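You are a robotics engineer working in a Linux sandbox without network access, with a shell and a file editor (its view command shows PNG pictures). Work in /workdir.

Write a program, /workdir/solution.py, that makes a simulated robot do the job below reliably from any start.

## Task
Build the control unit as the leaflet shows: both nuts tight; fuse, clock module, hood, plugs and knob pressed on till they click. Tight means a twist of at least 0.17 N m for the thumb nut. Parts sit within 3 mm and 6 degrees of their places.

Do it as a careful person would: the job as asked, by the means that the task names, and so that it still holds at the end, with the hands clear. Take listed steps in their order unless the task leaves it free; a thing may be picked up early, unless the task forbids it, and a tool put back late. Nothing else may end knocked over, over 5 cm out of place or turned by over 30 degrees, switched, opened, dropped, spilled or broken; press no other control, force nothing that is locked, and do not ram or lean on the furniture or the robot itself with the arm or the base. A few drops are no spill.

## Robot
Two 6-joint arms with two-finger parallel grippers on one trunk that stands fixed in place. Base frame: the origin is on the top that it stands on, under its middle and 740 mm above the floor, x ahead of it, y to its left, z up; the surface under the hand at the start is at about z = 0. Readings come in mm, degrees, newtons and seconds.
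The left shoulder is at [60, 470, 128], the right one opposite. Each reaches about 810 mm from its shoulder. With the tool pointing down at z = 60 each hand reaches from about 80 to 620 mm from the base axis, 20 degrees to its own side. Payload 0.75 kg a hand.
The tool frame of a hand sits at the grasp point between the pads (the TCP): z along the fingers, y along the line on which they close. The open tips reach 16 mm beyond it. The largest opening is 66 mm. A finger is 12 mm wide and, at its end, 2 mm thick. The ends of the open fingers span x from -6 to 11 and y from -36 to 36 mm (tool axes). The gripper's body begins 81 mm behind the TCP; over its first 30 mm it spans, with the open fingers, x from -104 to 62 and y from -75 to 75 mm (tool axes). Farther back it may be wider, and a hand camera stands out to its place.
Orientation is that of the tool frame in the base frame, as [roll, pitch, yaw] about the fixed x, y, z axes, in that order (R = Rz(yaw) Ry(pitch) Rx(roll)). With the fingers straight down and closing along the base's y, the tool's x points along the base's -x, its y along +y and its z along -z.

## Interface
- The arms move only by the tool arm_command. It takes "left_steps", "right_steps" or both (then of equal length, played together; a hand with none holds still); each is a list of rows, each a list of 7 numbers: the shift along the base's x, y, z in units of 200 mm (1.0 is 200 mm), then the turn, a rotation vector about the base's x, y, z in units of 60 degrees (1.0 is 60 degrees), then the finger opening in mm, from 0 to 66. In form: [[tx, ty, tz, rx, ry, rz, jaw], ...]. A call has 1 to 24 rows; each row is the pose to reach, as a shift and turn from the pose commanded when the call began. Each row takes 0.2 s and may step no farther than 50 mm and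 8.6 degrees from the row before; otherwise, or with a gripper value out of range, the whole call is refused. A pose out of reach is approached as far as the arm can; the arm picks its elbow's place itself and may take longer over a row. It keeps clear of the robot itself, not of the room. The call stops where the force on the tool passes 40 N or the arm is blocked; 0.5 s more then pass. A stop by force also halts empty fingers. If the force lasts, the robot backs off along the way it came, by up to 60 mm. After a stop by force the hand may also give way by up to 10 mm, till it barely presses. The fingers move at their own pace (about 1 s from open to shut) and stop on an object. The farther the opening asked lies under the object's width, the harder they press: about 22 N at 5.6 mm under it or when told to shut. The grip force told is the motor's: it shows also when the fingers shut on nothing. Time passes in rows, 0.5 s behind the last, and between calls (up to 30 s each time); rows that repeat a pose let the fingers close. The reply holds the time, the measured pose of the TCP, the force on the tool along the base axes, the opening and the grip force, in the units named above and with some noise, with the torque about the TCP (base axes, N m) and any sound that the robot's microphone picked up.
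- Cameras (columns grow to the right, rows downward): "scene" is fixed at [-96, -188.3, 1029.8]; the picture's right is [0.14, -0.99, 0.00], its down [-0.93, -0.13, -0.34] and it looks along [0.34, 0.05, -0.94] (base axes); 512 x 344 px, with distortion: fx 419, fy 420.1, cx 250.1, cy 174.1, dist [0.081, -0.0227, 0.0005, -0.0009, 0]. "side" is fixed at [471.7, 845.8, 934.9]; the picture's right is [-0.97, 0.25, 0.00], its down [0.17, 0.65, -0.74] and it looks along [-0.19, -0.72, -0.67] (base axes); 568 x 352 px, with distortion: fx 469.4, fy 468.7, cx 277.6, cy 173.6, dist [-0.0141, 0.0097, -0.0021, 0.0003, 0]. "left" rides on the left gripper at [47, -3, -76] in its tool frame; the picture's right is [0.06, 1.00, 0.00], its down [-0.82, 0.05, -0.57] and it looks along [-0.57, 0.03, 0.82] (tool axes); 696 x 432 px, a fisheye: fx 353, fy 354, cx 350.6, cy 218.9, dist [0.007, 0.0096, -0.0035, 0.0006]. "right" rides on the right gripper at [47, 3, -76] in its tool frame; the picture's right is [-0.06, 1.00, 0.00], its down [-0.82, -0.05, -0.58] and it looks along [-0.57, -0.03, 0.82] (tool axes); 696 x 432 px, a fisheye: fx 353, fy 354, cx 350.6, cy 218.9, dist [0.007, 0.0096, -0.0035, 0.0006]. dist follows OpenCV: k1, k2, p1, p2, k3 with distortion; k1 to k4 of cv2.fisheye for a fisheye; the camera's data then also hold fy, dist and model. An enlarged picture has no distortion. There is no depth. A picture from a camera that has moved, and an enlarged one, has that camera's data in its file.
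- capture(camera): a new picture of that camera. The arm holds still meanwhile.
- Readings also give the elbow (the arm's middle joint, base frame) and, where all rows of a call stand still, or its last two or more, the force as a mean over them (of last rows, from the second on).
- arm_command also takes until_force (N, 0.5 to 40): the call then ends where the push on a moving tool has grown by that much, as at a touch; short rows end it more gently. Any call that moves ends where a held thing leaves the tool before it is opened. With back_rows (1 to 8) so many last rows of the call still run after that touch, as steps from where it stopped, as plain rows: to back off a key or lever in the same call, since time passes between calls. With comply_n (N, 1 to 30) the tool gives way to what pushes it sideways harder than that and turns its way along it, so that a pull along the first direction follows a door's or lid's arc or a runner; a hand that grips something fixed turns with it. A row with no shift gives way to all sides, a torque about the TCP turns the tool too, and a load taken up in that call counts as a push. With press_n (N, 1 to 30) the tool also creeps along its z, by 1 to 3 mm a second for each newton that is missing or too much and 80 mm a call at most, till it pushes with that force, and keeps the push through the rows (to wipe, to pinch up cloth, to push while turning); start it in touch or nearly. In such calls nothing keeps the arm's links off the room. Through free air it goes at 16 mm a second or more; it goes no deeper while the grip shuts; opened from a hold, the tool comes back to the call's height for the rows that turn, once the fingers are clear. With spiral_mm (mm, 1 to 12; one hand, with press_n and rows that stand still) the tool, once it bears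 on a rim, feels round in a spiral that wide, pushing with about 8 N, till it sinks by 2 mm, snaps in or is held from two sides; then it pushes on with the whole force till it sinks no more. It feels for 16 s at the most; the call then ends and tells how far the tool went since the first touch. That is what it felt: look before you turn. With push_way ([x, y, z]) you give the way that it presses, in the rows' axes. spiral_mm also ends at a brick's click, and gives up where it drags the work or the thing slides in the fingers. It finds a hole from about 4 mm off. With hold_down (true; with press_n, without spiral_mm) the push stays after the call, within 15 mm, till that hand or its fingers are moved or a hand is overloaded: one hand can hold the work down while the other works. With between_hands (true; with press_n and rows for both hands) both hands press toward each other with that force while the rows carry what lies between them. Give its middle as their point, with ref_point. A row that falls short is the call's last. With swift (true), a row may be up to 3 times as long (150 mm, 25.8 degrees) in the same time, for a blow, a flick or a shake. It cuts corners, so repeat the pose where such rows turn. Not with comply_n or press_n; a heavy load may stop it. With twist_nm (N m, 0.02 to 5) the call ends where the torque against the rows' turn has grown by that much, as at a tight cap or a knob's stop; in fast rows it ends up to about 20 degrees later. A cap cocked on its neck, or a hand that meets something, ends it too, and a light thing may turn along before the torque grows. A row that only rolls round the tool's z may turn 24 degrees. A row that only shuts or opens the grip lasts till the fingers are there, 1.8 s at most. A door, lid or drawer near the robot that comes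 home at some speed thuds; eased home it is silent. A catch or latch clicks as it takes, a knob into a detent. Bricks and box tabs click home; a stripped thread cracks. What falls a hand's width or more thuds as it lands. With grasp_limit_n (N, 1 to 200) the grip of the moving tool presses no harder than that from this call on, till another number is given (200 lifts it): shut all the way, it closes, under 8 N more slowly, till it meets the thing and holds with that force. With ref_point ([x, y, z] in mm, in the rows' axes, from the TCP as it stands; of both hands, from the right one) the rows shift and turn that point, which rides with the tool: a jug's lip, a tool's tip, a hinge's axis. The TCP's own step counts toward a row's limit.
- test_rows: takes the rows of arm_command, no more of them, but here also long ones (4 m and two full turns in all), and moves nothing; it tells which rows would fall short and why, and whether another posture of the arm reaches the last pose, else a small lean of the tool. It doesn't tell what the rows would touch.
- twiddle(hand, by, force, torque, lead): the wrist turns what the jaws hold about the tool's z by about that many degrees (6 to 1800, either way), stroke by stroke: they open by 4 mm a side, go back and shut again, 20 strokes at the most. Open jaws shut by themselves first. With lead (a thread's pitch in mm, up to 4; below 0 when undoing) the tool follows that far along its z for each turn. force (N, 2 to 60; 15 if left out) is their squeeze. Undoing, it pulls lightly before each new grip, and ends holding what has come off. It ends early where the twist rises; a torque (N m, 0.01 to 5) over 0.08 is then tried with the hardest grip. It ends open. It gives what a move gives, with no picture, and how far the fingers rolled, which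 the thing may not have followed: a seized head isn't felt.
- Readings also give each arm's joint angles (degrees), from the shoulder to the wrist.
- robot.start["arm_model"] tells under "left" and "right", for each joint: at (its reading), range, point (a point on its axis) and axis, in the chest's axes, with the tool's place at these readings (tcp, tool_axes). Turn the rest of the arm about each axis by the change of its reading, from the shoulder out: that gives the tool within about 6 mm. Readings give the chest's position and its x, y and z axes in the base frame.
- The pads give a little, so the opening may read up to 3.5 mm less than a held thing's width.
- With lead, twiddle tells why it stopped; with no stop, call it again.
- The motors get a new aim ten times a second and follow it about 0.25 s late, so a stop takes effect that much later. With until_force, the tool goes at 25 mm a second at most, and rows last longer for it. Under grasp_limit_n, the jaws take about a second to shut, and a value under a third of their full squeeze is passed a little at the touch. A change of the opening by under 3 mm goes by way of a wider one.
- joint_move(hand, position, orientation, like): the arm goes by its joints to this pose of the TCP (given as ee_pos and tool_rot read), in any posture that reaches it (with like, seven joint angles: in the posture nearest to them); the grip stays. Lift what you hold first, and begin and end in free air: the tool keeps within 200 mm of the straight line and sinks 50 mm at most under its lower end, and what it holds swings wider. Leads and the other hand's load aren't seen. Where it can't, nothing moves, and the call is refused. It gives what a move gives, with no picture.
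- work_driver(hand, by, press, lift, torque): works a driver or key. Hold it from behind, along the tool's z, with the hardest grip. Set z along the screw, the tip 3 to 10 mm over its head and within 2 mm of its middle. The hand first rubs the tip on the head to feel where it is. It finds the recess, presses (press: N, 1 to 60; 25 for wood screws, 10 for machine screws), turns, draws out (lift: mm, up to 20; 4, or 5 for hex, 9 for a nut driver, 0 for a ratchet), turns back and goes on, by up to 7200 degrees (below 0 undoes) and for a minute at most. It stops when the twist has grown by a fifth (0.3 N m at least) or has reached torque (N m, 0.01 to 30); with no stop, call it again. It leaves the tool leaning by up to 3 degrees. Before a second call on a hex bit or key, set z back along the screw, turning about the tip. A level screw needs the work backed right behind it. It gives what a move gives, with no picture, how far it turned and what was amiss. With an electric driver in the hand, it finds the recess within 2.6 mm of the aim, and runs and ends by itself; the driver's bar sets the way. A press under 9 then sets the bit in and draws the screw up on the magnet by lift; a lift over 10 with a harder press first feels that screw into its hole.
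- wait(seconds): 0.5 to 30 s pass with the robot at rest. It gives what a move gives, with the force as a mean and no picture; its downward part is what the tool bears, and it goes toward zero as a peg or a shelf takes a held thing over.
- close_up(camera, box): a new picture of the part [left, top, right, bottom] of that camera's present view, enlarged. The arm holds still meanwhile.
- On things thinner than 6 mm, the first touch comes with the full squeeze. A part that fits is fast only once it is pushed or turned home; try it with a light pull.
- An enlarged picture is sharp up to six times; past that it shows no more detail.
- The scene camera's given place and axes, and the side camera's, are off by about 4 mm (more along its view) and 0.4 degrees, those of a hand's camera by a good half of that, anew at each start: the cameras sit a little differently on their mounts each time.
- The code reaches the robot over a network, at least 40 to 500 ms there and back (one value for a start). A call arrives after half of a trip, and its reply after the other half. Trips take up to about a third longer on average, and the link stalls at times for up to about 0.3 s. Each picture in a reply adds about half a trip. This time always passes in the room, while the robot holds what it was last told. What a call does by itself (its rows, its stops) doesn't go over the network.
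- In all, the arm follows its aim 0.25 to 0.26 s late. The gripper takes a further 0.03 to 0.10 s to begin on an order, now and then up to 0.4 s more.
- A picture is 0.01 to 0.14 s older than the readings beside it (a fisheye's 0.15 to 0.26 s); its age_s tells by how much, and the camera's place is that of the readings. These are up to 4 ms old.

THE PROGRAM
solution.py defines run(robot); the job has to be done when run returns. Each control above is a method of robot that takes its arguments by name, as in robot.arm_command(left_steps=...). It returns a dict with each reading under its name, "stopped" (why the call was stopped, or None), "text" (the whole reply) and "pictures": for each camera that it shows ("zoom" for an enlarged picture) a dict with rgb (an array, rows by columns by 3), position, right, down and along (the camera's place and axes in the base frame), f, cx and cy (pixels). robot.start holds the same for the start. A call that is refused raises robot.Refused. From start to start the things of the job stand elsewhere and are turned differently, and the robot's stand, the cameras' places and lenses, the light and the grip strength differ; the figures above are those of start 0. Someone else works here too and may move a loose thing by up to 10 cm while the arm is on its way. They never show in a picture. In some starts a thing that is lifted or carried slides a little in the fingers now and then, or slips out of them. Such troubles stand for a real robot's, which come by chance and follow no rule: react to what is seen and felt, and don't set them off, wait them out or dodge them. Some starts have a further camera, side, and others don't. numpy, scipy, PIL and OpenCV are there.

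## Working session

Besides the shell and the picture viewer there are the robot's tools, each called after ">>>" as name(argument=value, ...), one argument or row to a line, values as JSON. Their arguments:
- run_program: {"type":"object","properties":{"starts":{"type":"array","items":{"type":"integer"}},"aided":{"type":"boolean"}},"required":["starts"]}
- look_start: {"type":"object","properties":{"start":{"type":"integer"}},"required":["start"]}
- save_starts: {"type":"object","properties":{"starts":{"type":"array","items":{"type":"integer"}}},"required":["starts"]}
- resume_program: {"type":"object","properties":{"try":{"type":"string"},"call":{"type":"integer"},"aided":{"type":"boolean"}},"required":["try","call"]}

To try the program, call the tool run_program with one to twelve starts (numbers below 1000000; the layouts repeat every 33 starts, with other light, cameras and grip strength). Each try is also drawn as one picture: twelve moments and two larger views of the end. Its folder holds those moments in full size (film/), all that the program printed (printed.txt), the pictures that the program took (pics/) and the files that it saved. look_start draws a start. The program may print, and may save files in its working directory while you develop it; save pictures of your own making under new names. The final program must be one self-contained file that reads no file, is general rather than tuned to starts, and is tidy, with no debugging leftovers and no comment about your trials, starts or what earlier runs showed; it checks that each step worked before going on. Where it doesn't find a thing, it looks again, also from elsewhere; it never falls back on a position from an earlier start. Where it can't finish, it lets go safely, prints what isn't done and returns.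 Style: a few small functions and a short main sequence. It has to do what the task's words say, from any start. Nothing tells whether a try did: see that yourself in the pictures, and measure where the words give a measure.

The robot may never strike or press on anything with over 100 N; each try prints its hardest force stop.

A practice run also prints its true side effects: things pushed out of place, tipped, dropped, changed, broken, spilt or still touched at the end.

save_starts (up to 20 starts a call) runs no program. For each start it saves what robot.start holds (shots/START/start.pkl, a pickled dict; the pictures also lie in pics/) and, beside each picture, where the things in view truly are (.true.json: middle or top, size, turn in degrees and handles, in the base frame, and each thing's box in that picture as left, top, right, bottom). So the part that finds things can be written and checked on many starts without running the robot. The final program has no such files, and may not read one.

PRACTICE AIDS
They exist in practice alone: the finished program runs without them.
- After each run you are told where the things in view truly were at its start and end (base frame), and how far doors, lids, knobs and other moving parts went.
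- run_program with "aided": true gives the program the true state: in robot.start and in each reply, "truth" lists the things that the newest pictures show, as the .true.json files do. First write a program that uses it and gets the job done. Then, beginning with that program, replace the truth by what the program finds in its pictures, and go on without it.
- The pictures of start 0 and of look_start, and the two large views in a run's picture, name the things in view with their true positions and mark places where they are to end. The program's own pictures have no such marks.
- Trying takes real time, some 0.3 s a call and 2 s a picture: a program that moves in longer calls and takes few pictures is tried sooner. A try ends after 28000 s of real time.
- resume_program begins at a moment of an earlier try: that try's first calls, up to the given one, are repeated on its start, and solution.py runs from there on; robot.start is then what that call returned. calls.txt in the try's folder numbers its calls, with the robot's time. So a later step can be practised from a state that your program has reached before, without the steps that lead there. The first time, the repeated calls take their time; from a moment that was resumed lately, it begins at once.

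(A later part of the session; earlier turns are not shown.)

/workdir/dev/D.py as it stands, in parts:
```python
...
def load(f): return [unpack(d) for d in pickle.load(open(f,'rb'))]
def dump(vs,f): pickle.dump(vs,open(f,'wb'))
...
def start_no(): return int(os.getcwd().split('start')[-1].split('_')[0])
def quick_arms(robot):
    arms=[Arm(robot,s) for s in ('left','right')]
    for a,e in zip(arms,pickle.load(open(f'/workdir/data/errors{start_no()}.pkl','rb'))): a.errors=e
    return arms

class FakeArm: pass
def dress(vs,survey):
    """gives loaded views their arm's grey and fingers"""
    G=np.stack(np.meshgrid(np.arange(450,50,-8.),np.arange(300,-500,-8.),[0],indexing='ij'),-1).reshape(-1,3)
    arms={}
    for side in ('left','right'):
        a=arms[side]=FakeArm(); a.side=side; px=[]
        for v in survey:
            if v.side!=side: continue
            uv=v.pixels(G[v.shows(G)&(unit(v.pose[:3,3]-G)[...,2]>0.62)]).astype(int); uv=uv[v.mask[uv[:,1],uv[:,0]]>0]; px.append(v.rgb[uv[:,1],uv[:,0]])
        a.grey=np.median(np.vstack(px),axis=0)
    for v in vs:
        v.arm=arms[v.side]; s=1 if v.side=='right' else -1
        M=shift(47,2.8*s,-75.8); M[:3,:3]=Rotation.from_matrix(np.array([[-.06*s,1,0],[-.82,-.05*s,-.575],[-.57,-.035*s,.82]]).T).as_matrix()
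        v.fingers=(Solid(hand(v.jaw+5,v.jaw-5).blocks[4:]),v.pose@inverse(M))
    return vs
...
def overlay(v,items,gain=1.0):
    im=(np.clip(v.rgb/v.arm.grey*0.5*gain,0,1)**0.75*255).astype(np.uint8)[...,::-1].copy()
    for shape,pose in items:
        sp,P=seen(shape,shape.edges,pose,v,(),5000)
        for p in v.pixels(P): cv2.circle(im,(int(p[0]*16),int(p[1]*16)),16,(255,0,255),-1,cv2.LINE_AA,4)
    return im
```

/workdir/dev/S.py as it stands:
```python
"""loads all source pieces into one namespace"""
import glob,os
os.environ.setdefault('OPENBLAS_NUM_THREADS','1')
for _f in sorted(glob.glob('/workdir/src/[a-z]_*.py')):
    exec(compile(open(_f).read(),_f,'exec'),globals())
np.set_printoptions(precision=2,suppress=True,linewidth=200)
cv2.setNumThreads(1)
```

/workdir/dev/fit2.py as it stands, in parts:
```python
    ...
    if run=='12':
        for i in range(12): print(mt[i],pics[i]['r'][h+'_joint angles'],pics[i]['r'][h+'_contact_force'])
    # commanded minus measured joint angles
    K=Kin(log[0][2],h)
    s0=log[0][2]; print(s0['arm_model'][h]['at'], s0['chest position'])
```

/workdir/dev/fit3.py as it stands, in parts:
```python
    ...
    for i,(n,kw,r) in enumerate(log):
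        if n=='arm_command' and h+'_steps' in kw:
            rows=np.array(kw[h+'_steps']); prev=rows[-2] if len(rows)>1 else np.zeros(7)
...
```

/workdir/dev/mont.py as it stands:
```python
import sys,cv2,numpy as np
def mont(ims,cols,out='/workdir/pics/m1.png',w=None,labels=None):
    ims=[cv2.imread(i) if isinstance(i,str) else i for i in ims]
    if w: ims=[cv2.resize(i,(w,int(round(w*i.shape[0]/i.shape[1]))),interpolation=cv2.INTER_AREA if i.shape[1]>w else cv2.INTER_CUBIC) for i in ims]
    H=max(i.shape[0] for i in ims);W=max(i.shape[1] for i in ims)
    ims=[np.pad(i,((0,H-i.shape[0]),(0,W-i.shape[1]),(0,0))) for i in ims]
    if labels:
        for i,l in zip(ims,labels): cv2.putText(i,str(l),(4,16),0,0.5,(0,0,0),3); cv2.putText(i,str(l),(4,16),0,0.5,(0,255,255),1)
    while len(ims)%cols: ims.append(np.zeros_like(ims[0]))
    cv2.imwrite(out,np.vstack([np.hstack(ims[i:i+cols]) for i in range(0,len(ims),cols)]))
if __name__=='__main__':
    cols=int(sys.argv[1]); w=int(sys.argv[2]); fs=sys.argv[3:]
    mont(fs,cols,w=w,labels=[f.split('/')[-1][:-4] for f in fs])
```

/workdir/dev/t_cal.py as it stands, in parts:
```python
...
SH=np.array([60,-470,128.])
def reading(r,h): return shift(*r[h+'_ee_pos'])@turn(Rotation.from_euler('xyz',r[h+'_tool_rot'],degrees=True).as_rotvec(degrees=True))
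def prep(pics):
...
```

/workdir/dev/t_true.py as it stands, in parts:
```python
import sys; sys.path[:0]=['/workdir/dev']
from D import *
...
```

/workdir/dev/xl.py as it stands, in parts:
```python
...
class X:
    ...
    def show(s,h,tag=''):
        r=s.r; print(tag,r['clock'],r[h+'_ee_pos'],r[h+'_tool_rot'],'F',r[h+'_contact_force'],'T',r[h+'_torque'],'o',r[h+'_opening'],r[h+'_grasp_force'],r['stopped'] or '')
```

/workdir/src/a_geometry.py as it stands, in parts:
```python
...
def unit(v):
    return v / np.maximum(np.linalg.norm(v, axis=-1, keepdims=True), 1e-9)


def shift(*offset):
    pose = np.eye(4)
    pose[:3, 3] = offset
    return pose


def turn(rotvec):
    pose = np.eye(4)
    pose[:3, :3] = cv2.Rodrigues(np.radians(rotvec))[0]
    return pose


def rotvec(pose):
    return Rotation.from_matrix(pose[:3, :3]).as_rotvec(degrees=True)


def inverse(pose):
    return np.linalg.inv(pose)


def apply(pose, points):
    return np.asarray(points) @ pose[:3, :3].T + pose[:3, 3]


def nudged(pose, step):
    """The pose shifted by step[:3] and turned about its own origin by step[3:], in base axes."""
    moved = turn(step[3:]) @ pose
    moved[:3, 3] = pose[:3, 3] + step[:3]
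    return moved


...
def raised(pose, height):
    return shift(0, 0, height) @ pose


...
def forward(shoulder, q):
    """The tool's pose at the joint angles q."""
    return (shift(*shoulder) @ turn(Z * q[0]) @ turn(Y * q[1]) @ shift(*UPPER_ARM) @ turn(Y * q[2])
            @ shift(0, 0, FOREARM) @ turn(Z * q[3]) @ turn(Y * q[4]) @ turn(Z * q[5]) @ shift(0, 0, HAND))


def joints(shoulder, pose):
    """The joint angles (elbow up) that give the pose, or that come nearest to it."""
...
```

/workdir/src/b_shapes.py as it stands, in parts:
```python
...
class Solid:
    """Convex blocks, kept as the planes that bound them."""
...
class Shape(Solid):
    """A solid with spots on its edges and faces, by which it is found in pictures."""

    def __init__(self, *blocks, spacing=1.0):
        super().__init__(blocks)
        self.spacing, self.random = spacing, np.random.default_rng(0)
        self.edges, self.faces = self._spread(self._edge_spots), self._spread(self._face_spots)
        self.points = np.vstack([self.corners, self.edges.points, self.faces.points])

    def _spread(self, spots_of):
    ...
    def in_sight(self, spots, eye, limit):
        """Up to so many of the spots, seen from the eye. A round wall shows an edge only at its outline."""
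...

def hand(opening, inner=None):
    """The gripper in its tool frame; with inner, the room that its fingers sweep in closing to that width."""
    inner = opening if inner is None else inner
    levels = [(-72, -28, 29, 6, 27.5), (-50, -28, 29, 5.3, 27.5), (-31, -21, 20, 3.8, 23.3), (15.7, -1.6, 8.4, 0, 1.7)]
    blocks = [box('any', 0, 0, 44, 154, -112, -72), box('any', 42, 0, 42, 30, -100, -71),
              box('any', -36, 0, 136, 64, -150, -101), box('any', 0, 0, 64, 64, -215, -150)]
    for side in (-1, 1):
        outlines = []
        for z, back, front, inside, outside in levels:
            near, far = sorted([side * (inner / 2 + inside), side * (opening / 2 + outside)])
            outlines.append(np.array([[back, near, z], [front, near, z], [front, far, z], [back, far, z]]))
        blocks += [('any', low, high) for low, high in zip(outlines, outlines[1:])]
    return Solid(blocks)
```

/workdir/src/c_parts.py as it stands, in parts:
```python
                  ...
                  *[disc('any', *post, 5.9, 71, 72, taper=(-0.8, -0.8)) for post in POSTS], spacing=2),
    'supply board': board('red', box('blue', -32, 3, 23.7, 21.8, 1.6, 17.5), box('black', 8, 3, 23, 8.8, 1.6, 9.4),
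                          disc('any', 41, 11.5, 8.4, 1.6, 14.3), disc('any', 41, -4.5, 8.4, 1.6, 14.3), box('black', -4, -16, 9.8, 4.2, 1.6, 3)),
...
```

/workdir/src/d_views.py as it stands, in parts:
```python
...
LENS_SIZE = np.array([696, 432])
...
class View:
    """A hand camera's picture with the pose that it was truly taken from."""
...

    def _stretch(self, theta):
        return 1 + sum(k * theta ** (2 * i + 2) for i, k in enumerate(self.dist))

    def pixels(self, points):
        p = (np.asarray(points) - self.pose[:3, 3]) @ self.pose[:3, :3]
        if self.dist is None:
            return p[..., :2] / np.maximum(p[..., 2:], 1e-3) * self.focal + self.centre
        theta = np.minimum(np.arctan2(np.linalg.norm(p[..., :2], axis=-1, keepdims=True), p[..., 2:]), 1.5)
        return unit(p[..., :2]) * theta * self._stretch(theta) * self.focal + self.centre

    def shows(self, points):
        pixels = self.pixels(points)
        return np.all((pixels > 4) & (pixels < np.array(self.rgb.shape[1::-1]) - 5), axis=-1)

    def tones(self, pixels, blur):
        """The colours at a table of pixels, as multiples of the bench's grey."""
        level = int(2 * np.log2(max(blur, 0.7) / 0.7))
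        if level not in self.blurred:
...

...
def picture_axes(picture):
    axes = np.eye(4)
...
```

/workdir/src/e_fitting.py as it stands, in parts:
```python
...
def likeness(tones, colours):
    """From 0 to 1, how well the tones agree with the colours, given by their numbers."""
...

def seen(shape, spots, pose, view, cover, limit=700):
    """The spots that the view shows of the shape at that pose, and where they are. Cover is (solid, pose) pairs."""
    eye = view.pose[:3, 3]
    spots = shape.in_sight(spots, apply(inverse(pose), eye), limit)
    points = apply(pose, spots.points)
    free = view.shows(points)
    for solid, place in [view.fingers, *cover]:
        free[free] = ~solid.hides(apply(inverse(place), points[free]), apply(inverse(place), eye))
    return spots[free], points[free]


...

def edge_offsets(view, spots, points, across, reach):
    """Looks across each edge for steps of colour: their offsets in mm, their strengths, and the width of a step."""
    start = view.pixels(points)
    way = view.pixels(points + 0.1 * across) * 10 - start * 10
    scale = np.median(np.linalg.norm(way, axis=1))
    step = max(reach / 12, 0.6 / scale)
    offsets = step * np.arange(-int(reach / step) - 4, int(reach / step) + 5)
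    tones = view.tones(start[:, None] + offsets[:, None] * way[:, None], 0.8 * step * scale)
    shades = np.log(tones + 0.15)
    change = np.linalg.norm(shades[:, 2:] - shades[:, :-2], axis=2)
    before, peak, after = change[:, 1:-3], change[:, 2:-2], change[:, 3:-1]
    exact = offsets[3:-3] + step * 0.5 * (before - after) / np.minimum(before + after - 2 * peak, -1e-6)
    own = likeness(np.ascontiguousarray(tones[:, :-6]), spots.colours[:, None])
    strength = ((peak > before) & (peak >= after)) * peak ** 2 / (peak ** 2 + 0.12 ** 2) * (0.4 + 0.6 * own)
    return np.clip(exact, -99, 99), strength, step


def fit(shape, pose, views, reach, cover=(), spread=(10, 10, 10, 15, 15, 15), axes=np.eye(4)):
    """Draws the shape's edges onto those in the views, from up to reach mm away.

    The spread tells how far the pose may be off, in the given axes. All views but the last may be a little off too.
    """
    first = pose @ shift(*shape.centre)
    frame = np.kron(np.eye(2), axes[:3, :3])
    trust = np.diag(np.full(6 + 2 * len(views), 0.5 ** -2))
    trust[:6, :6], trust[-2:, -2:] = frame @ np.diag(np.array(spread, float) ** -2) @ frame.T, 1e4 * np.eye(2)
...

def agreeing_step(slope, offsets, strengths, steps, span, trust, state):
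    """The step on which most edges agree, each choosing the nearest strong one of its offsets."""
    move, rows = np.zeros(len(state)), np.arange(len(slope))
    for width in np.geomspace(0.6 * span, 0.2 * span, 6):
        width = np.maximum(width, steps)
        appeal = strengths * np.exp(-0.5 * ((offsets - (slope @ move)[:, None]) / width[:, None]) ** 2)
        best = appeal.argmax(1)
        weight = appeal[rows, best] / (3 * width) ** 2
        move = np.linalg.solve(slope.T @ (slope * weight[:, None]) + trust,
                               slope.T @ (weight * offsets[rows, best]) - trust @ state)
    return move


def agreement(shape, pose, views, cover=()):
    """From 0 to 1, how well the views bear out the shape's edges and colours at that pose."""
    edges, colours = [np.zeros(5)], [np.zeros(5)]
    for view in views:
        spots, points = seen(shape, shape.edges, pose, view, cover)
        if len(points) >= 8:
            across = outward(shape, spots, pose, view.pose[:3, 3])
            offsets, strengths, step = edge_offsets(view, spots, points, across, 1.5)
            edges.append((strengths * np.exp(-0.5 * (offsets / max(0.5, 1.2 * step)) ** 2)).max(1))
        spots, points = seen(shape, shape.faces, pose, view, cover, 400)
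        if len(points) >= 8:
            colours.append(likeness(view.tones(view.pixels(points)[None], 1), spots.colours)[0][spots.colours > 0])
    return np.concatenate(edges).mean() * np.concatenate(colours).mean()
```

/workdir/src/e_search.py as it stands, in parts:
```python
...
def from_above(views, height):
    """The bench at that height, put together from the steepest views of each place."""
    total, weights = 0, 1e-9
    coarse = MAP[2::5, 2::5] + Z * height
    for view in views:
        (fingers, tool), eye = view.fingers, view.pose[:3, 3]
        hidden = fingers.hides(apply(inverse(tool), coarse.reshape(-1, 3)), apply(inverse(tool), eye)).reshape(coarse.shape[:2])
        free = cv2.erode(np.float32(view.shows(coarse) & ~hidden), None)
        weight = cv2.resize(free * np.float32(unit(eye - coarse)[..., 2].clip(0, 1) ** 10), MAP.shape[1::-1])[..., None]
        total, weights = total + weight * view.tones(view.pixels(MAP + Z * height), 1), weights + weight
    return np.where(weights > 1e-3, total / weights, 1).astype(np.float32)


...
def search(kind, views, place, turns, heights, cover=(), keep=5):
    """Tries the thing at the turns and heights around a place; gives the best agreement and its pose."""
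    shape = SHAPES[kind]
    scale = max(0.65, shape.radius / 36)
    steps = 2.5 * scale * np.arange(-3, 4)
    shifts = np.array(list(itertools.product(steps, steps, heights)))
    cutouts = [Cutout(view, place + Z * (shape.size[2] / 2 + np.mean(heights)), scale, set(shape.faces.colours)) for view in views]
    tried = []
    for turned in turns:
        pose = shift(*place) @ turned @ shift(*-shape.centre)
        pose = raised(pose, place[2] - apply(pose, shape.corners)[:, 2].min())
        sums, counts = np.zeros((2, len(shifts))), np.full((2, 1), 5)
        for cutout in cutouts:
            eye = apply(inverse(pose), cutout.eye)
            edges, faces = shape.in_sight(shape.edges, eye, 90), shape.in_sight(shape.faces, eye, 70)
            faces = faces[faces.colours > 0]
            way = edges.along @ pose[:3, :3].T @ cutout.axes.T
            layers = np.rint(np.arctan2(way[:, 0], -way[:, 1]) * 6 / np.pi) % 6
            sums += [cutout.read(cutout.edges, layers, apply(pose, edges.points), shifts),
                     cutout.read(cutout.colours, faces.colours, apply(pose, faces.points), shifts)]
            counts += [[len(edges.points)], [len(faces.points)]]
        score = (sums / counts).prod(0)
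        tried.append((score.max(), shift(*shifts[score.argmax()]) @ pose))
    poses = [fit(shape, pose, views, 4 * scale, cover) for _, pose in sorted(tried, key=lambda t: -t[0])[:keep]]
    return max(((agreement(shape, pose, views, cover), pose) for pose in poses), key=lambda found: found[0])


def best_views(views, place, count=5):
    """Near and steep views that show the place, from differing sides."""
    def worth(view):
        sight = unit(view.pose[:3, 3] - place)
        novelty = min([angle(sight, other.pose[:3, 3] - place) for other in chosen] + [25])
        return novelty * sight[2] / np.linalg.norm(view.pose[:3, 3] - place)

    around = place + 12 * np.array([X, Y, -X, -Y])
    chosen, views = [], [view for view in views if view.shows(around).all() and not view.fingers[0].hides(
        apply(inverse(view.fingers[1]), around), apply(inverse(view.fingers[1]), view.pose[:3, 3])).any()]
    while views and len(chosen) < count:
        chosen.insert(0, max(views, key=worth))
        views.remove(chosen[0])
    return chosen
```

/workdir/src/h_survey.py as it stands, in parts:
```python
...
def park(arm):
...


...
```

```bash
cd /workdir; mkdir -p bak; cp -r src bak/src_$(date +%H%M)
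python - <<'E'
import re
def sub(f,a,b,c=1):
    s=open(f).read(); assert a in s,(f,a); open(f,'w').write(s.replace(a,b) if c==0 else s.replace(a,b,c))
sub('src/b_shapes.py','''def hand(opening''','''@dataclass(eq=False)
class Thing:
    """A shape at a pose."""
    shape: Solid
    pose: np.ndarray
    kind: str = ''

    def at(self, pose):
        return Thing(self.shape, pose, self.kind)

    @property
    def centre(self):
        return apply(self.pose, self.shape.centre)

    @property
    def corners(self):
        return apply(self.pose, self.shape.corners)

    @property
    def points(self):
        return apply(self.pose, self.shape.points)

    def own(self, points):
        """The points in the thing's own axes."""
        return (points - self.pose[:3, 3]) @ self.pose[:3, :3]

    def distance(self, points):
        return self.shape.distance(self.own(points))

    def hides(self, points, eye):
        return self.shape.hides(self.own(points), self.own(eye))


def hand(opening''')
s=open('src/e_fitting.py').read()
a=s.index('def seen('); b=s.index('def edge_offsets')
s=s[:a]+'''def seen(thing, spots, view, cover, limit=700):
    """Those of the thing's spots that the view shows, and where they are."""
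    spots = thing.shape.in_sight(spots, thing.own(view.eye), limit)
    points = apply(thing.pose, spots.points)
    free = view.shows(points)
    for other in [view.fingers, *cover]:
        if other is not thing:
            free[free] = ~other.hides(points[free], view.eye)
    return spots[free], points[free]


def outward(thing, spots, eye):
    """For spots on edges, the direction across the edge and across the line of sight, away from their block."""
    across = unit(np.cross(spots.along, thing.own(eye) - spots.points))
    side = np.sign((across * thing.shape.normals[spots.faces].sum(1)).sum(1) + 1e-9)
    return across * side[:, None] @ thing.pose[:3, :3].T


'''+s[b:]
a=s.index('def fit('); b=s.index('def agreeing_step')
s=s[:a]+'''def fit(things, views, reach, cover=(), spread=(10, 10, 10, 15, 15, 15), axes=np.eye(4)):
    """The things, moved as one so that their edges meet those in the views, from up to reach mm away.

    The spread tells how far they may be off, in the given axes. All views but the last may be a little off too.
    """
    pivot, moved = shift(*things[0].centre), things
    frame = np.kron(np.eye(2), axes[:3, :3])
    trust = np.diag(np.full(6 + 2 * len(views), 0.5 ** -2))
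    trust[:6, :6], trust[-2:, -2:] = frame @ np.diag(np.array(spread, float) ** -2) @ frame.T, 1e4 * np.eye(2)
    state = np.zeros(len(trust))
    for span in np.geomspace(reach, 0.8, 2 + int(np.log2(reach))):
        rows = []
        for (i, view), thing in itertools.product(enumerate(views), moved):
            spots, points = seen(thing, thing.shape.edges, view, [*cover, *moved])
            if len(points) >= 8:
                across, slope = outward(thing, spots, view.eye), np.zeros((len(points), len(state)))
                slope[:, :6] = np.c_[across, np.radians(np.cross(points - moved[0].centre, across))]
                slope[:, 6 + 2 * i:8 + 2 * i] = across @ view.pose[:3, :2]
                slack = view.pose[:3, :2] @ state[6 + 2 * i:8 + 2 * i]
                offset, strength, step = edge_offsets(view, spots, points + slack, across, span)
                padding = ((0, 0), (0, 30 - offset.shape[1]))
                rows.append((slope, np.pad(offset, padding), np.pad(strength, padding), np.full(len(points), step)))
        if rows:
            state += agreeing_step(*map(np.concatenate, zip(*rows)), span, trust, state)
            moved = [thing.at(nudged(pivot, state[:6]) @ inverse(pivot) @ thing.pose) for thing in things]
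    return moved


'''+s[b:]
a=s.index('def agreement(')
s=s[:a]+'''def agreement(thing, views, cover=()):
    """From 0 to 1, how well the views bear out the thing's edges and colours."""
    edges, colours = [np.zeros(5)], [np.zeros(5)]
    for view in views:
        spots, points = seen(thing, thing.shape.edges, view, cover)
        if len(points) >= 8:
            offsets, strengths, step = edge_offsets(view, spots, points, outward(thing, spots, view.eye), 1.5)
            edges.append((strengths * np.exp(-0.5 * (offsets / max(0.5, 1.2 * step)) ** 2)).max(1))
        spots, points = seen(thing, thing.shape.faces, view, cover, 400)
        if len(points) >= 8:
            colours.append(likeness(view.tones(view.pixels(points)[None], 1), spots.colours)[0][spots.colours > 0])
    return np.concatenate(edges).mean() * np.concatenate(colours).mean()
'''
open('src/e_fitting.py','w').write(s)
sub('src/d_views.py','''    def _stretch''','''    @property
    def eye(self):
        return self.pose[:3, 3]

    def _stretch''')
sub('src/d_views.py','np.asarray(points) - self.pose[:3, 3]','np.asarray(points) - self.eye')
s=open('src/e_search.py').read()
s=s.replace('''        (fingers, tool), eye = view.fingers, view.pose[:3, 3]
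        hidden = fingers.hides(apply(inverse(tool), coarse.reshape(-1, 3)), apply(inverse(tool), eye)).reshape(coarse.shape[:2])
''','''        hidden = view.fingers.hides(coarse.reshape(-1, 3), view.eye).reshape(coarse.shape[:2])
''').replace('unit(eye - coarse)','unit(view.eye - coarse)')
s=s.replace('''    poses = [fit(shape, pose, views, 4 * scale, cover) for _, pose in sorted(tried, key=lambda t: -t[0])[:keep]]
    return max(((agreement(shape, pose, views, cover), pose) for pose in poses), key=lambda found: found[0])''','''    things = [fit([Thing(shape, pose, kind)], views, 4 * scale, cover)[0] for _, pose in sorted(tried, key=lambda t: -t[0])[:keep]]
    return max(((agreement(thing, views, cover), thing) for thing in things), key=lambda found: found[0])''')
s=s.replace('''and not view.fingers[0].hides(
        apply(inverse(view.fingers[1]), around), apply(inverse(view.fingers[1]), view.pose[:3, 3])).any()]''','and not view.fingers.hides(around, view.eye).any()]')
s=s.replace('view.pose[:3, 3]','view.eye').replace('other.pose[:3, 3]','other.eye')
open('src/e_search.py','w').write(s)
sub('dev/D.py','v.fingers=(Solid(hand(v.jaw+5,v.jaw-5).blocks[4:]),v.pose@inverse(M))','v.fingers=Thing(Solid(hand(v.jaw+5,v.jaw-5).blocks[4:]),v.pose@inverse(M))')
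sub('dev/D.py','''    for shape,pose in items:
        sp,P=seen(shape,shape.edges,pose,v,(),5000)''','''    for t in items:
        sp,P=seen(t,t.shape.edges,v,items,5000)''')
sub('dev/D.py','''a.errors=e
''','''a.errors=e
    sv=load(f'/workdir/data/survey{start_no()}.pkl'); dress(sv,sv)
    for a in arms: a.grey=[v.arm.grey for v in sv if v.side==a.side][0]
''')
open('dev/D.py','a').write('''def true_things(s):
    return [Thing(SHAPES[k],T,k) for k,q,T,t in pickle.load(open(f'/workdir/data/true{s}.pkl','rb'))]
def save_ov(v,items,name): cv2.imwrite(name+'.jpg',overlay(v,items))
''')
E
cat > src/f_arms.py <<'E'


# ---------------------------------------------------------------- arms

FRICTION = np.array([0.2, 0.25, 0.52, 0.17, 0.22, 0.25])  # degrees by which each joint trails its aim
SHOULDER_FRICTION = np.array([0, 0.0011, 0, 0, 0, 0])  # more for each mm of reach
STRIDE = np.array([40, 7])  # the longest shift and turn of a row


class Trouble(Exception):
    """A step did not work."""


class Arm:
    """One arm with its camera. Poses going in and out are true ones, not readings."""

    def __init__(self, robot, side):
        self.robot, self.side, self.reply = robot, side, robot.start
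        self.shoulder = np.array(robot.start['arm_model'][side]['point'][1]) + [0, 0, robot.start['chest position'][2]]
        self.lens = robot.start['pictures'][side]
        self.mount = shift(47, 2.8 if side == 'right' else -2.8, -75.8)
        self.mount[:3, :3] = (inverse(self.reading) @ picture_axes(self.lens))[:3, :3]
        self.errors, self.ways, self.jaw = np.zeros(15), np.zeros(6), 66
        self.take_bearings()

    def read(self, name):
        return self.reply[f'{self.side}_{name}']

    @property
    def reading(self):
        pose = shift(*self.read('ee_pos'))
        pose[:3, :3] = Rotation.from_euler('xyz', self.read('tool_rot'), degrees=True).as_matrix()
        return pose

    @property
    def pose(self):
        return self.truly(self.reading, self.errors)

    def truly(self, reading, errors):
        return forward(self.shoulder + errors[12:], joints(self.shoulder, reading) + errors[:6])

    def angles(self, pose):
        """What the joints read at a true pose."""
        return joints(self.shoulder + self.errors[12:], pose) - self.errors[:6]

    def camera(self, reading, errors):
        return self.truly(reading, errors) @ shift(*errors[6:9]) @ self.mount @ turn(errors[9:12])

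    def call(self, control, **options):
        self.reply = getattr(self.robot, control)(**options)
        return self.reply

    def aim_for(self, q):
        """The command that brings the joints to q: each is aimed ahead by what friction holds it back."""
        self.ways, self.wanted = np.clip(self.ways + (q - self.wanted) / 0.04, -1, 1), q
        reach = 300 * (np.sin(np.radians(q[1] + 11)) + np.sin(np.radians(q[1] + q[2])))
        return forward(self.shoulder, q + 0.9 * self.ways * (FRICTION + SHOULDER_FRICTION * reach))

    def take_bearings(self):
        """Counts further moves from where the free arm has come to rest."""
        self.wanted = joints(self.shoulder, self.reading)
        self.aim = self.aim_for(self.wanted)

    def play(self, aims, jaw=None, **options):
        self.jaw = self.jaw if jaw is None else float(np.clip(jaw, 0, 66))
        rows = [[*map(float, gap(self.aim, aim) / np.repeat([200, 60], 3)), self.jaw] for aim in aims]
        self.call('arm_command', **{f'{self.side}_steps': rows}, **options)
        self.aim = aims[-1]
        if self.reply['stopped']:
            self.ways = np.zeros(6)
            self.take_bearings()
            raise Trouble(f'the {self.side} arm was stopped: {self.reply["stopped"]}')

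    def follow(self, route, jaw=None, stride=STRIDE):
        """Runs along route(0..1), given in joint angles, with a soft start and stop."""
        poses = [forward(self.shoulder, route(t)) for t in np.linspace(0, 1, 13)]
        hops = np.array([gap(a, b) for a, b in zip(poses, poses[1:])])
        rows = 12 * (np.linalg.norm(hops.reshape(-1, 2, 3), axis=2) / stride).max()
        pace = np.cumsum([0.5] + [1] * int(rows) + [0.4, 0.1])
        aims = [self.aim_for(route(t)) for t in pace / pace[-1]]
        for first in range(0, len(aims), 24):
            self.play(aims[first:first + 24], jaw)

    def swing(self, pose, jaw=None):
        """Goes by the joints through free air."""
        start, end = self.wanted, self.angles(pose)
        self.follow(lambda t: start + t * (end - start), jaw)
        self.take_bearings()

    def push(self, pose, jaw=None, speed=40):
        """Goes in a straight line, at so many mm a second; what stops the tool feels about 2 N for each mm that is left."""
        start = forward(self.shoulder + self.errors[12:], self.wanted + self.errors[:6])
        step = gap(start, pose)
        self.follow(lambda t: self.angles(nudged(start, t * step)), jaw, STRIDE * speed / 200)

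    def slide(self, pose, jaw=None, speed=200):
        """Goes in a straight line through free air."""
        self.push(pose, jaw, speed)
        self.take_bearings()

    def grip(self, jaw, **options):
        self.play([self.aim], jaw, **options)

    def view(self, picture):
        reading = picture_axes(picture) @ inverse(self.mount)
        reading[:3, 3] = self.reading[:3, 3]
        view = View(picture, self.camera(reading, self.errors))
        view.arm, view.reading, view.jaw = self, reading, self.read('opening')
        view.fingers = Thing(Solid(hand(view.jaw + 4, view.jaw - 2).blocks[4:]), self.truly(reading, self.errors))
        return view

    def snapshot(self):
        return self.view(self.robot.capture(camera=self.side)['pictures'][self.side])

    def close_up(self, points, margin=1.2):
        """An enlarged picture that takes in the points."""
        pixels = View(self.lens, self.camera(self.reading, self.errors)).pixels(points)
        middle = (pixels.min(0) + pixels.max(0)) / 2
        half = np.clip(margin * np.ptp(pixels, axis=0).max() / 2, 60, 260)
        low = np.clip(middle - half, 0, LENS_SIZE - 40)
        box = np.r_[low, np.clip(middle + half, low + 40, LENS_SIZE)]
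        return self.view(self.robot.close_up(camera=self.side, box=[int(v) for v in box])['pictures']['zoom'])


def tool_pose(place, heading, pitch=0, roll=0):
    """The tool pointing down, with the camera looking toward the heading; pitch makes it look steeper."""
    return shift(*place) @ turn(Z * heading) @ turn(X * roll) @ turn(Y * pitch) @ DOWN


def reach_margin(arm, pose):
    """How many degrees the joints keep from their ends, and from a stretched elbow, at the pose."""
    q = arm.angles(pose)
    return min(np.min(q - JOINT_RANGE[:, 0]), np.min(JOINT_RANGE[:, 1] - q), q[2] - 24, q[4] - 15)
E
cat > solution.py <<'E'
import sys,os; sys.path.insert(0,'/workdir/dev')
from D import *
def run(robot):
    L,R=arms=quick_arms(robot); W=true_things(start_no()); get=lambda k:[t for t in W if t.kind==k][0]
    park(L); base=get('base'); A=R
    def rep(tag,want): print(tag,gap(want,A.pose),A.read('contact_force'),A.read('opening'),A.read('grasp_force'),A.reply['clock'])
    vs=[]
    for hd,dy in((0,-50),(0,50)):
        A.swing(tool_pose(base.centre+[-20,dy,150],hd)); vs.append(A.close_up(base.corners))
    base=fit([fit([base],vs,8)[0]],vs,3)[0]; print('base',gap(get('base').pose,base.pose),agreement(base,vs),base.pose[:3,3],rotvec(base.pose)); save_ov(vs[1],[base],'a0')
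    b=get('supply board')
    gs=[shift(-32,3,10)@turn(Z*h)@DOWN@shift(-3.3,0,-9) for h in(0,90,180,270)]
    goal=base.pose@shift(0,0,15)
    g=max(gs,key=lambda g:min(reach_margin(A,b.pose@g),reach_margin(A,goal@g))); print(rotvec(g@DOWN))
    vs=[]
    for o in([60,0,110],[0,0,90]):
        A.swing(shift(*o)@b.pose@g,jaw=45); vs.append(A.close_up(b.corners))
    b2=fit([fit([b],vs,8)[0]],vs,3)[0]; print('board',gap(b.pose,b2.pose),agreement(b2,vs)); b=b2; save_ov(vs[1],[b],'a1')
    for h,sp in((25,200),(10,40),(0,40)):
        A.slide(raised(b.pose@g,h),speed=sp); rep('down',raised(b.pose@g,h))
    A.grip(0); rep('shut',b.pose@g); print(A.reply['text'])
    hold=inverse(A.pose)@b.pose
    A.slide(raised(b.pose@g,25),speed=60); rep('up',raised(b.pose@g,25))
    A.slide(raised(b.pose@g,110)); rep('up',raised(b.pose@g,110))
    A.swing(raised(goal@g,110)); rep('over',raised(goal@g,110))
    A.slide(raised(goal@g,75),speed=80); rep('over',raised(goal@g,75))
    h=b.at(A.pose@hold); v=A.snapshot(); h2=fit([h],[v],5,spread=(2,2,2,3,3,3))[0]; print('in hand',gap(h.pose,h2.pose),agreement(h2,[v]))
    b3=fit([base],[v],4,[h2],spread=(3,3,.3,.2,.2,3))[0]; print('base',gap(base.pose,b3.pose)); save_ov(v,[h2,base],'a2')
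    g=inverse(h2.pose)@A.pose
    for z in(67,62,59):
        A.slide(raised(goal@g,z),speed=25); rep('near',raised(goal@g,z))
    for z in(52,40,10,-3):
        A.push(raised(goal@g,z),speed=25); rep('in',raised(goal@g,z))
    A.grip(36); rep('open',goal@g)
    A.slide(raised(goal@g,90)); rep('up',raised(goal@g,90))
    vs=[A.snapshot()]; A.swing(shift(50,30,110)@goal@g); vs.append(A.snapshot())
    p=fit([b.at(goal)],vs,4)[0]; b3=fit([base],vs,4,[p])[0]; print('placed',gap(goal,p.pose),gap(base.pose,b3.pose)); save_ov(vs[0],[p,b3],'a3')
E
```

```text
(no output)
```

>>> run_program(
  starts=[0],
)

```text
start 0: the program ran to its end; ended at 43 s after 30 calls; force stops 0; side effects: none; picture: runs/010_start0/film.png
truly, at the start (base frame, mm): control unit base middle [224.0, -34.0, 36.0], turned 3.0 degrees; supply board middle [337.0, -263.0, 22.0], turned -90.0 degrees; logic board middle [169.0, -340.0, 8.0], turned -81.0 degrees; display board middle [193.0, -207.0, 25.0], turned -19.0 degrees; spacer middle [237.0, 242.0, 11.0], turned 113.0 degrees; spacer middle [323.0, 112.0, 25.0], turned 119.0 degrees; spacer middle [345.0, -30.0, 11.0], turned 7.0 degrees; spacer middle [192.0, 136.0, 11.0], turned 160.0 degrees; thumb nut middle [429.0, 74.0, 21.0], turned 60.0 degrees; thumb nut middle [387.0, -128.0, 7.0], turned 1.0 degrees; blade fuse middle [346.0, -143.0, 3.0], turned 115.0 degrees; clock module middle [91.0, 56.0, 9.0], turned -56.0 degrees; terminal plug middle [436.0, -121.0, 13.0], turned -95.0 degrees; terminal plug middle [352.0, 224.0, 13.0], turned 160.0 degrees; control knob middle [210.0, -126.0, 8.0], turned -96.0 degrees; control unit hood middle [359.0, -429.0, 38.0], turned 33.0 degrees
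truly, at the end (base frame, mm): control unit base middle [223.0, -35.0, 36.0], turned 4.0 degrees; supply board middle [224.0, -35.0, 24.0], turned 4.0 degrees; logic board middle [169.0, -340.0, 8.0], turned -81.0 degrees; display board middle [193.0, -207.0, 25.0], turned -19.0 degrees; spacer middle [237.0, 242.0, 11.0], turned 113.0 degrees; spacer middle [323.0, 112.0, 25.0], turned 119.0 degrees; spacer middle [345.0, -30.0, 11.0], turned 7.0 degrees; spacer middle [192.0, 136.0, 11.0], turned 160.0 degrees; thumb nut middle [429.0, 74.0, 21.0], turned 60.0 degrees; thumb nut middle [387.0, -128.0, 7.0], turned 1.0 degrees; blade fuse middle [346.0, -143.0, 3.0], turned 115.0 degrees; clock module middle [91.0, 56.0, 9.0], turned -56.0 degrees; terminal plug middle [436.0, -121.0, 13.0], turned -95.0 degrees; terminal plug middle [352.0, 224.0, 13.0], turned 160.0 degrees; control knob middle [210.0, -126.0, 8.0], turned -96.0 degrees; control unit hood middle [359.0, -429.0, 38.0], turned 33.0 degrees
base [-0.47 -0.36 -0.25 -0.44  0.54 -0.31] 0.5194672703001437 [226.23 -34.73  -0.88] [-0.19  0.11  3.34]
[ 0.  0. 90.]
board [-0.57  0.34 -0.03 -0.57  0.69 -0.21] 0.6836814010761236
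down [-1.2  -1.9  -0.39 -0.28 -0.05 -0.12] [1.8, -0.2, 2.5] 45.1 0.1 15.1
down [-0.25 -0.13  0.24 -0.07 -0.02 -0.09] [1.5, 0.4, 1.7] 45.1 0.0 16.5
down [-0.89 -0.18  0.27  0.15 -0.1  -0.07] [-0.2, 0.6, 3.2] 45.1 0.0 17.9
shut [-1.59  0.29 -0.76  0.33  0.21 -0.07] [0.6, 1.7, 4.5] 23.1 21.6 19.1
clock: 19.1
left_ee_pos: [300.7, 384.7, 236.4]
left_tool_rot: [179.3, -0.3, 160.4]
left_contact_force: [2.6, -2.1, 0.9]
left_mean force: [1.81, -1.57, 0.73]
left_torque: [-0.01, 0.06, 0.03]
left_opening: 66.0
left_grasp_force: 0.0
left_joint angles: [20.0, -19.4, 0.0, 108.4, -0.7, 91.4, 0.4]
left_elbow: [20.6, 485.4, 431.6]
right_ee_pos: [341.8, -233.2, 30.8]
right_tool_rot: [-179.6, -1.8, -176.9]
right_contact_force: [0.6, 1.7, 4.5]
right_mean force: [0.44, 0.92, 3.55]
right_torque: [-0.03, 0.04, 0.0]
right_opening: 23.1
right_grasp_force: 21.6
right_joint angles: [39.7, 13.9, 0.0, 111.7, 0.9, 56.2, 36.0]
right_elbow: [161.1, -389.0, 404.0]
right joints allow a turn about the tool's z of: [140.0, -210.0]
chest position: [0.0, 0.1, 127.9]
chest axes: [[1.0, 0.0, 0.0], [0.0, 1.0, 0.0], [0.0, 0.0, 1.0]]
up [ 0.38  1.18 -0.19  0.2   0.08 -0.04] [-0.3, 1.3, -3.6] 23.1 22.4 20.7
up [ 1.77  0.68 -1.   -0.11  0.09  0.32] [0.2, 1.5, -4.2] 23.1 22.0 22.4
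over [ 1.46 -0.95 -3.06 -0.49  1.62 -0.58] [-1.8, -7.4, -1.9] 23.0 21.6 26.1
over [ 0.14 -0.63 -1.58 -0.26 -0.05  0.37] [2.0, 1.5, 0.8] 23.0 22.2 27.8
in hand [-1.27  0.07  0.25  0.33  0.26 -0.68] 0.6864857564878168
base [-1.26 -0.01  0.02  0.04  0.    0.12]
near [-0.53  0.44  1.79  0.22 -0.32  0.19] [-0.7, 0.4, 1.2] 23.0 22.0 29.5
near [-1.02 -0.48 -1.06  0.05  0.17  0.09] [0.4, 1.2, 2.3] 23.0 22.1 30.9
near [-0.11 -0.97 -1.08 -0.35  0.11 -0.01] [-1.8, -4.2, -0.1] 23.0 21.6 32.1
in [ 0.26  1.34  4.48  0.18 -0.01 -0.09] [-0.8, -0.7, 6.7] 23.1 22.4 33.5
in [-0.18  0.17  0.79  0.   -0.12 -0.04] [-0.2, 1.5, 1.4] 23.1 22.8 35.1
in [-0.07  0.04  1.83  0.13 -0.18 -0.06] [-0.1, 0.9, 2.0] 23.1 21.8 37.5
in [-0.    0.16  4.05  0.23 -0.15 -0.13] [-1.2, -0.7, 5.9] 23.1 21.9 39.1
open [ 1.38  0.78  0.88  0.38 -0.43 -0.32] [0.3, 1.5, 6.2] 36.1 0.1 40.1
up [ 1.61  1.71  1.18  0.12 -0.34 -0.38] [0.1, 0.3, -3.2] 36.2 0.1 41.7
placed [-0.46 -0.52  1.57  0.18 -0.21  0.52] [-0.93 -0.22  0.38  0.17 -0.39  0.46]
```

```bash
cd /workdir; python dev/mont.py 2 700 runs/010_start0/a{0,1,2,3}.jpg; cat runs/010_start0/calls.txt | head -8
```

```text
1 3.6 s arm_command
2 6.6 s arm_command
3 6.7 s close_up
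4 8.5 s arm_command
5 8.6 s close_up
6 11.8 s arm_command
7 11.8 s close_up
8 13.3 s arm_command
```

View /workdir/pics/m1.png

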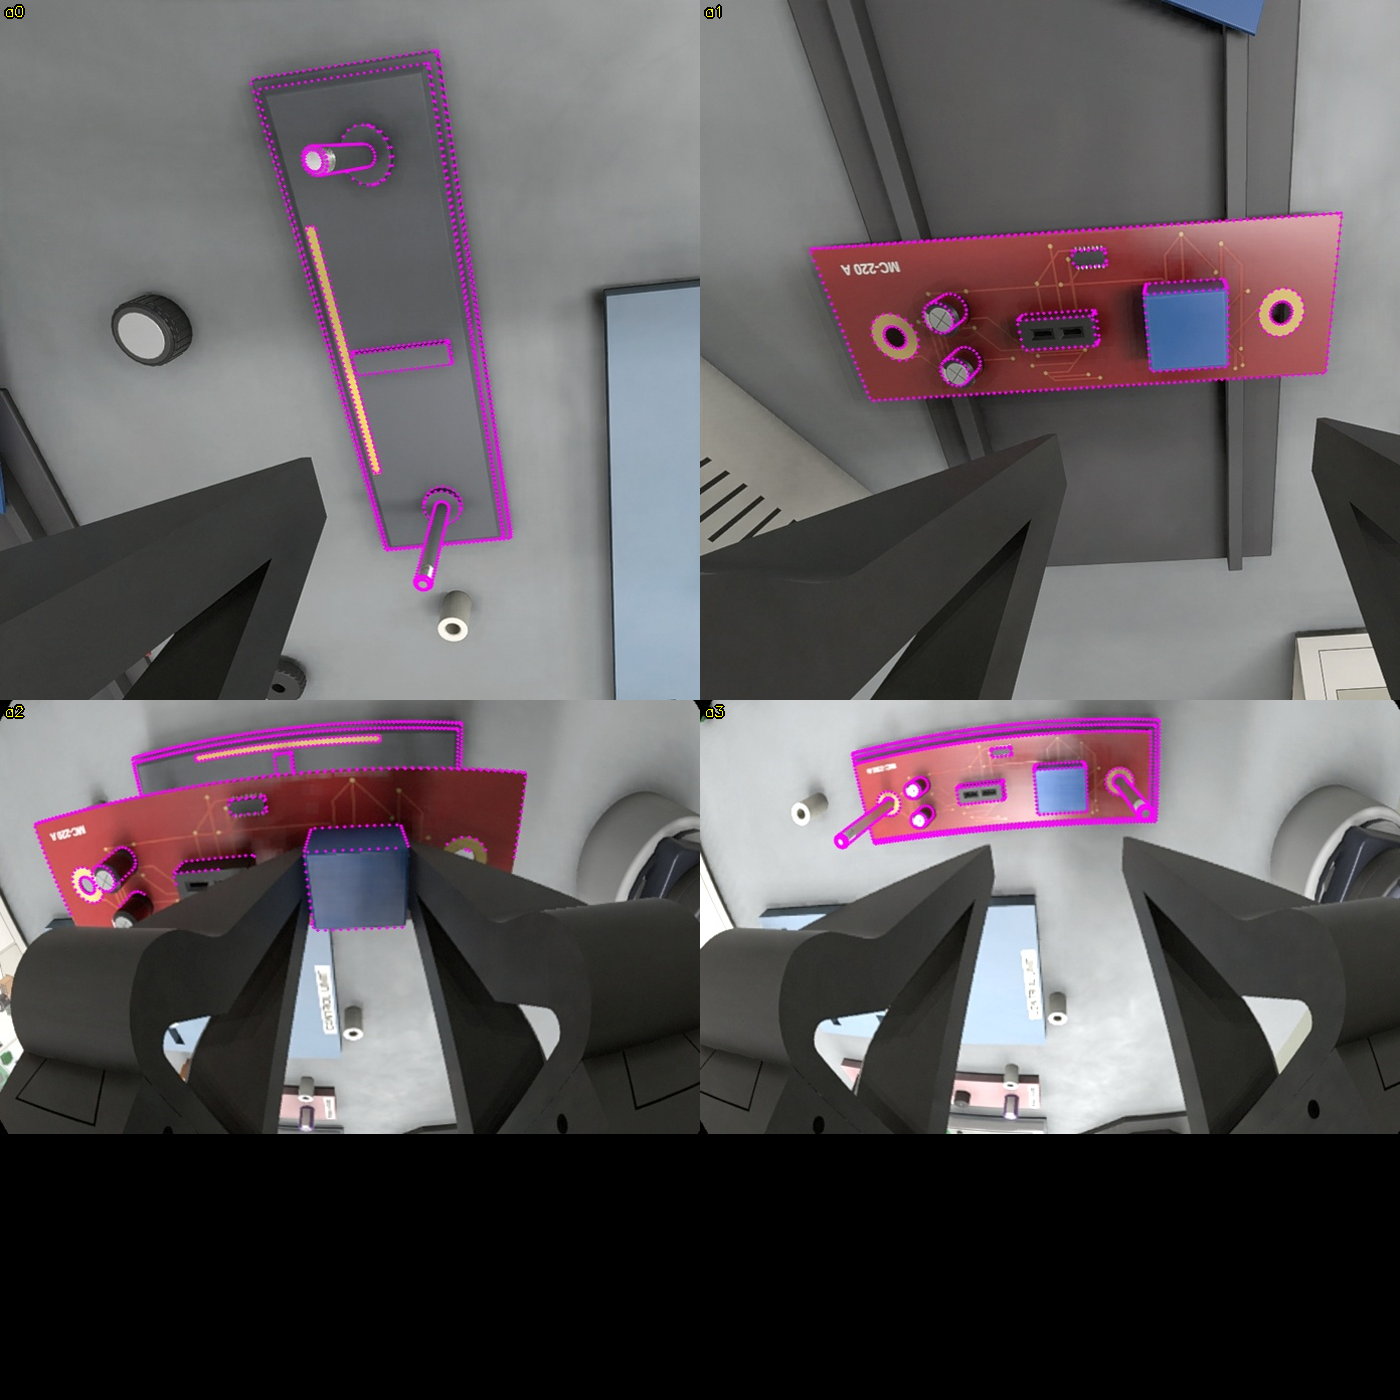

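```bash
cd /workdir; cat > solution.py <<'E'
import sys,os; sys.path.insert(0,'/workdir/dev')
from D import *
def run(robot):
    L,R=arms=quick_arms(robot); park(L); A=R; log=[]; rng=np.random.default_rng(start_no())
    cum=[A.reading]; orig=A.play
    def play(aims,jaw=None,**o):
        g=gap(A.aim,aims[-1]); cum[0]=nudged(cum[0],g); orig(aims,jaw,**o); r0=A.reading; r1=r0
        if len(log)%4==0: 
            keep=A.reply; A.call('wait',seconds=1); r1=A.reading; A.reply=keep
        log.append((cum[0],A.wanted.copy(),A.ways.copy(),r0,r1,A.read('joint angles'),len(aims)))
    A.play=play
    for place,hd in (((230,-40,130),0),((340,-110,130),60),((150,-110,130),-60)):
        T=tool_pose(place,hd); A.swing(raised(T,30))
        for rep in range(2):
            A.slide(T,speed=100)
            for k in range(1,9): A.slide(raised(T,-6*k),speed=30)
            T=nudged(T,np.r_[rng.normal(0,4,2),0,0,0,rng.normal(0,2)]); A.slide(raised(T,30))
    dump((A.shoulder,log),'log.pkl')
E
```

```text
(no output)
```

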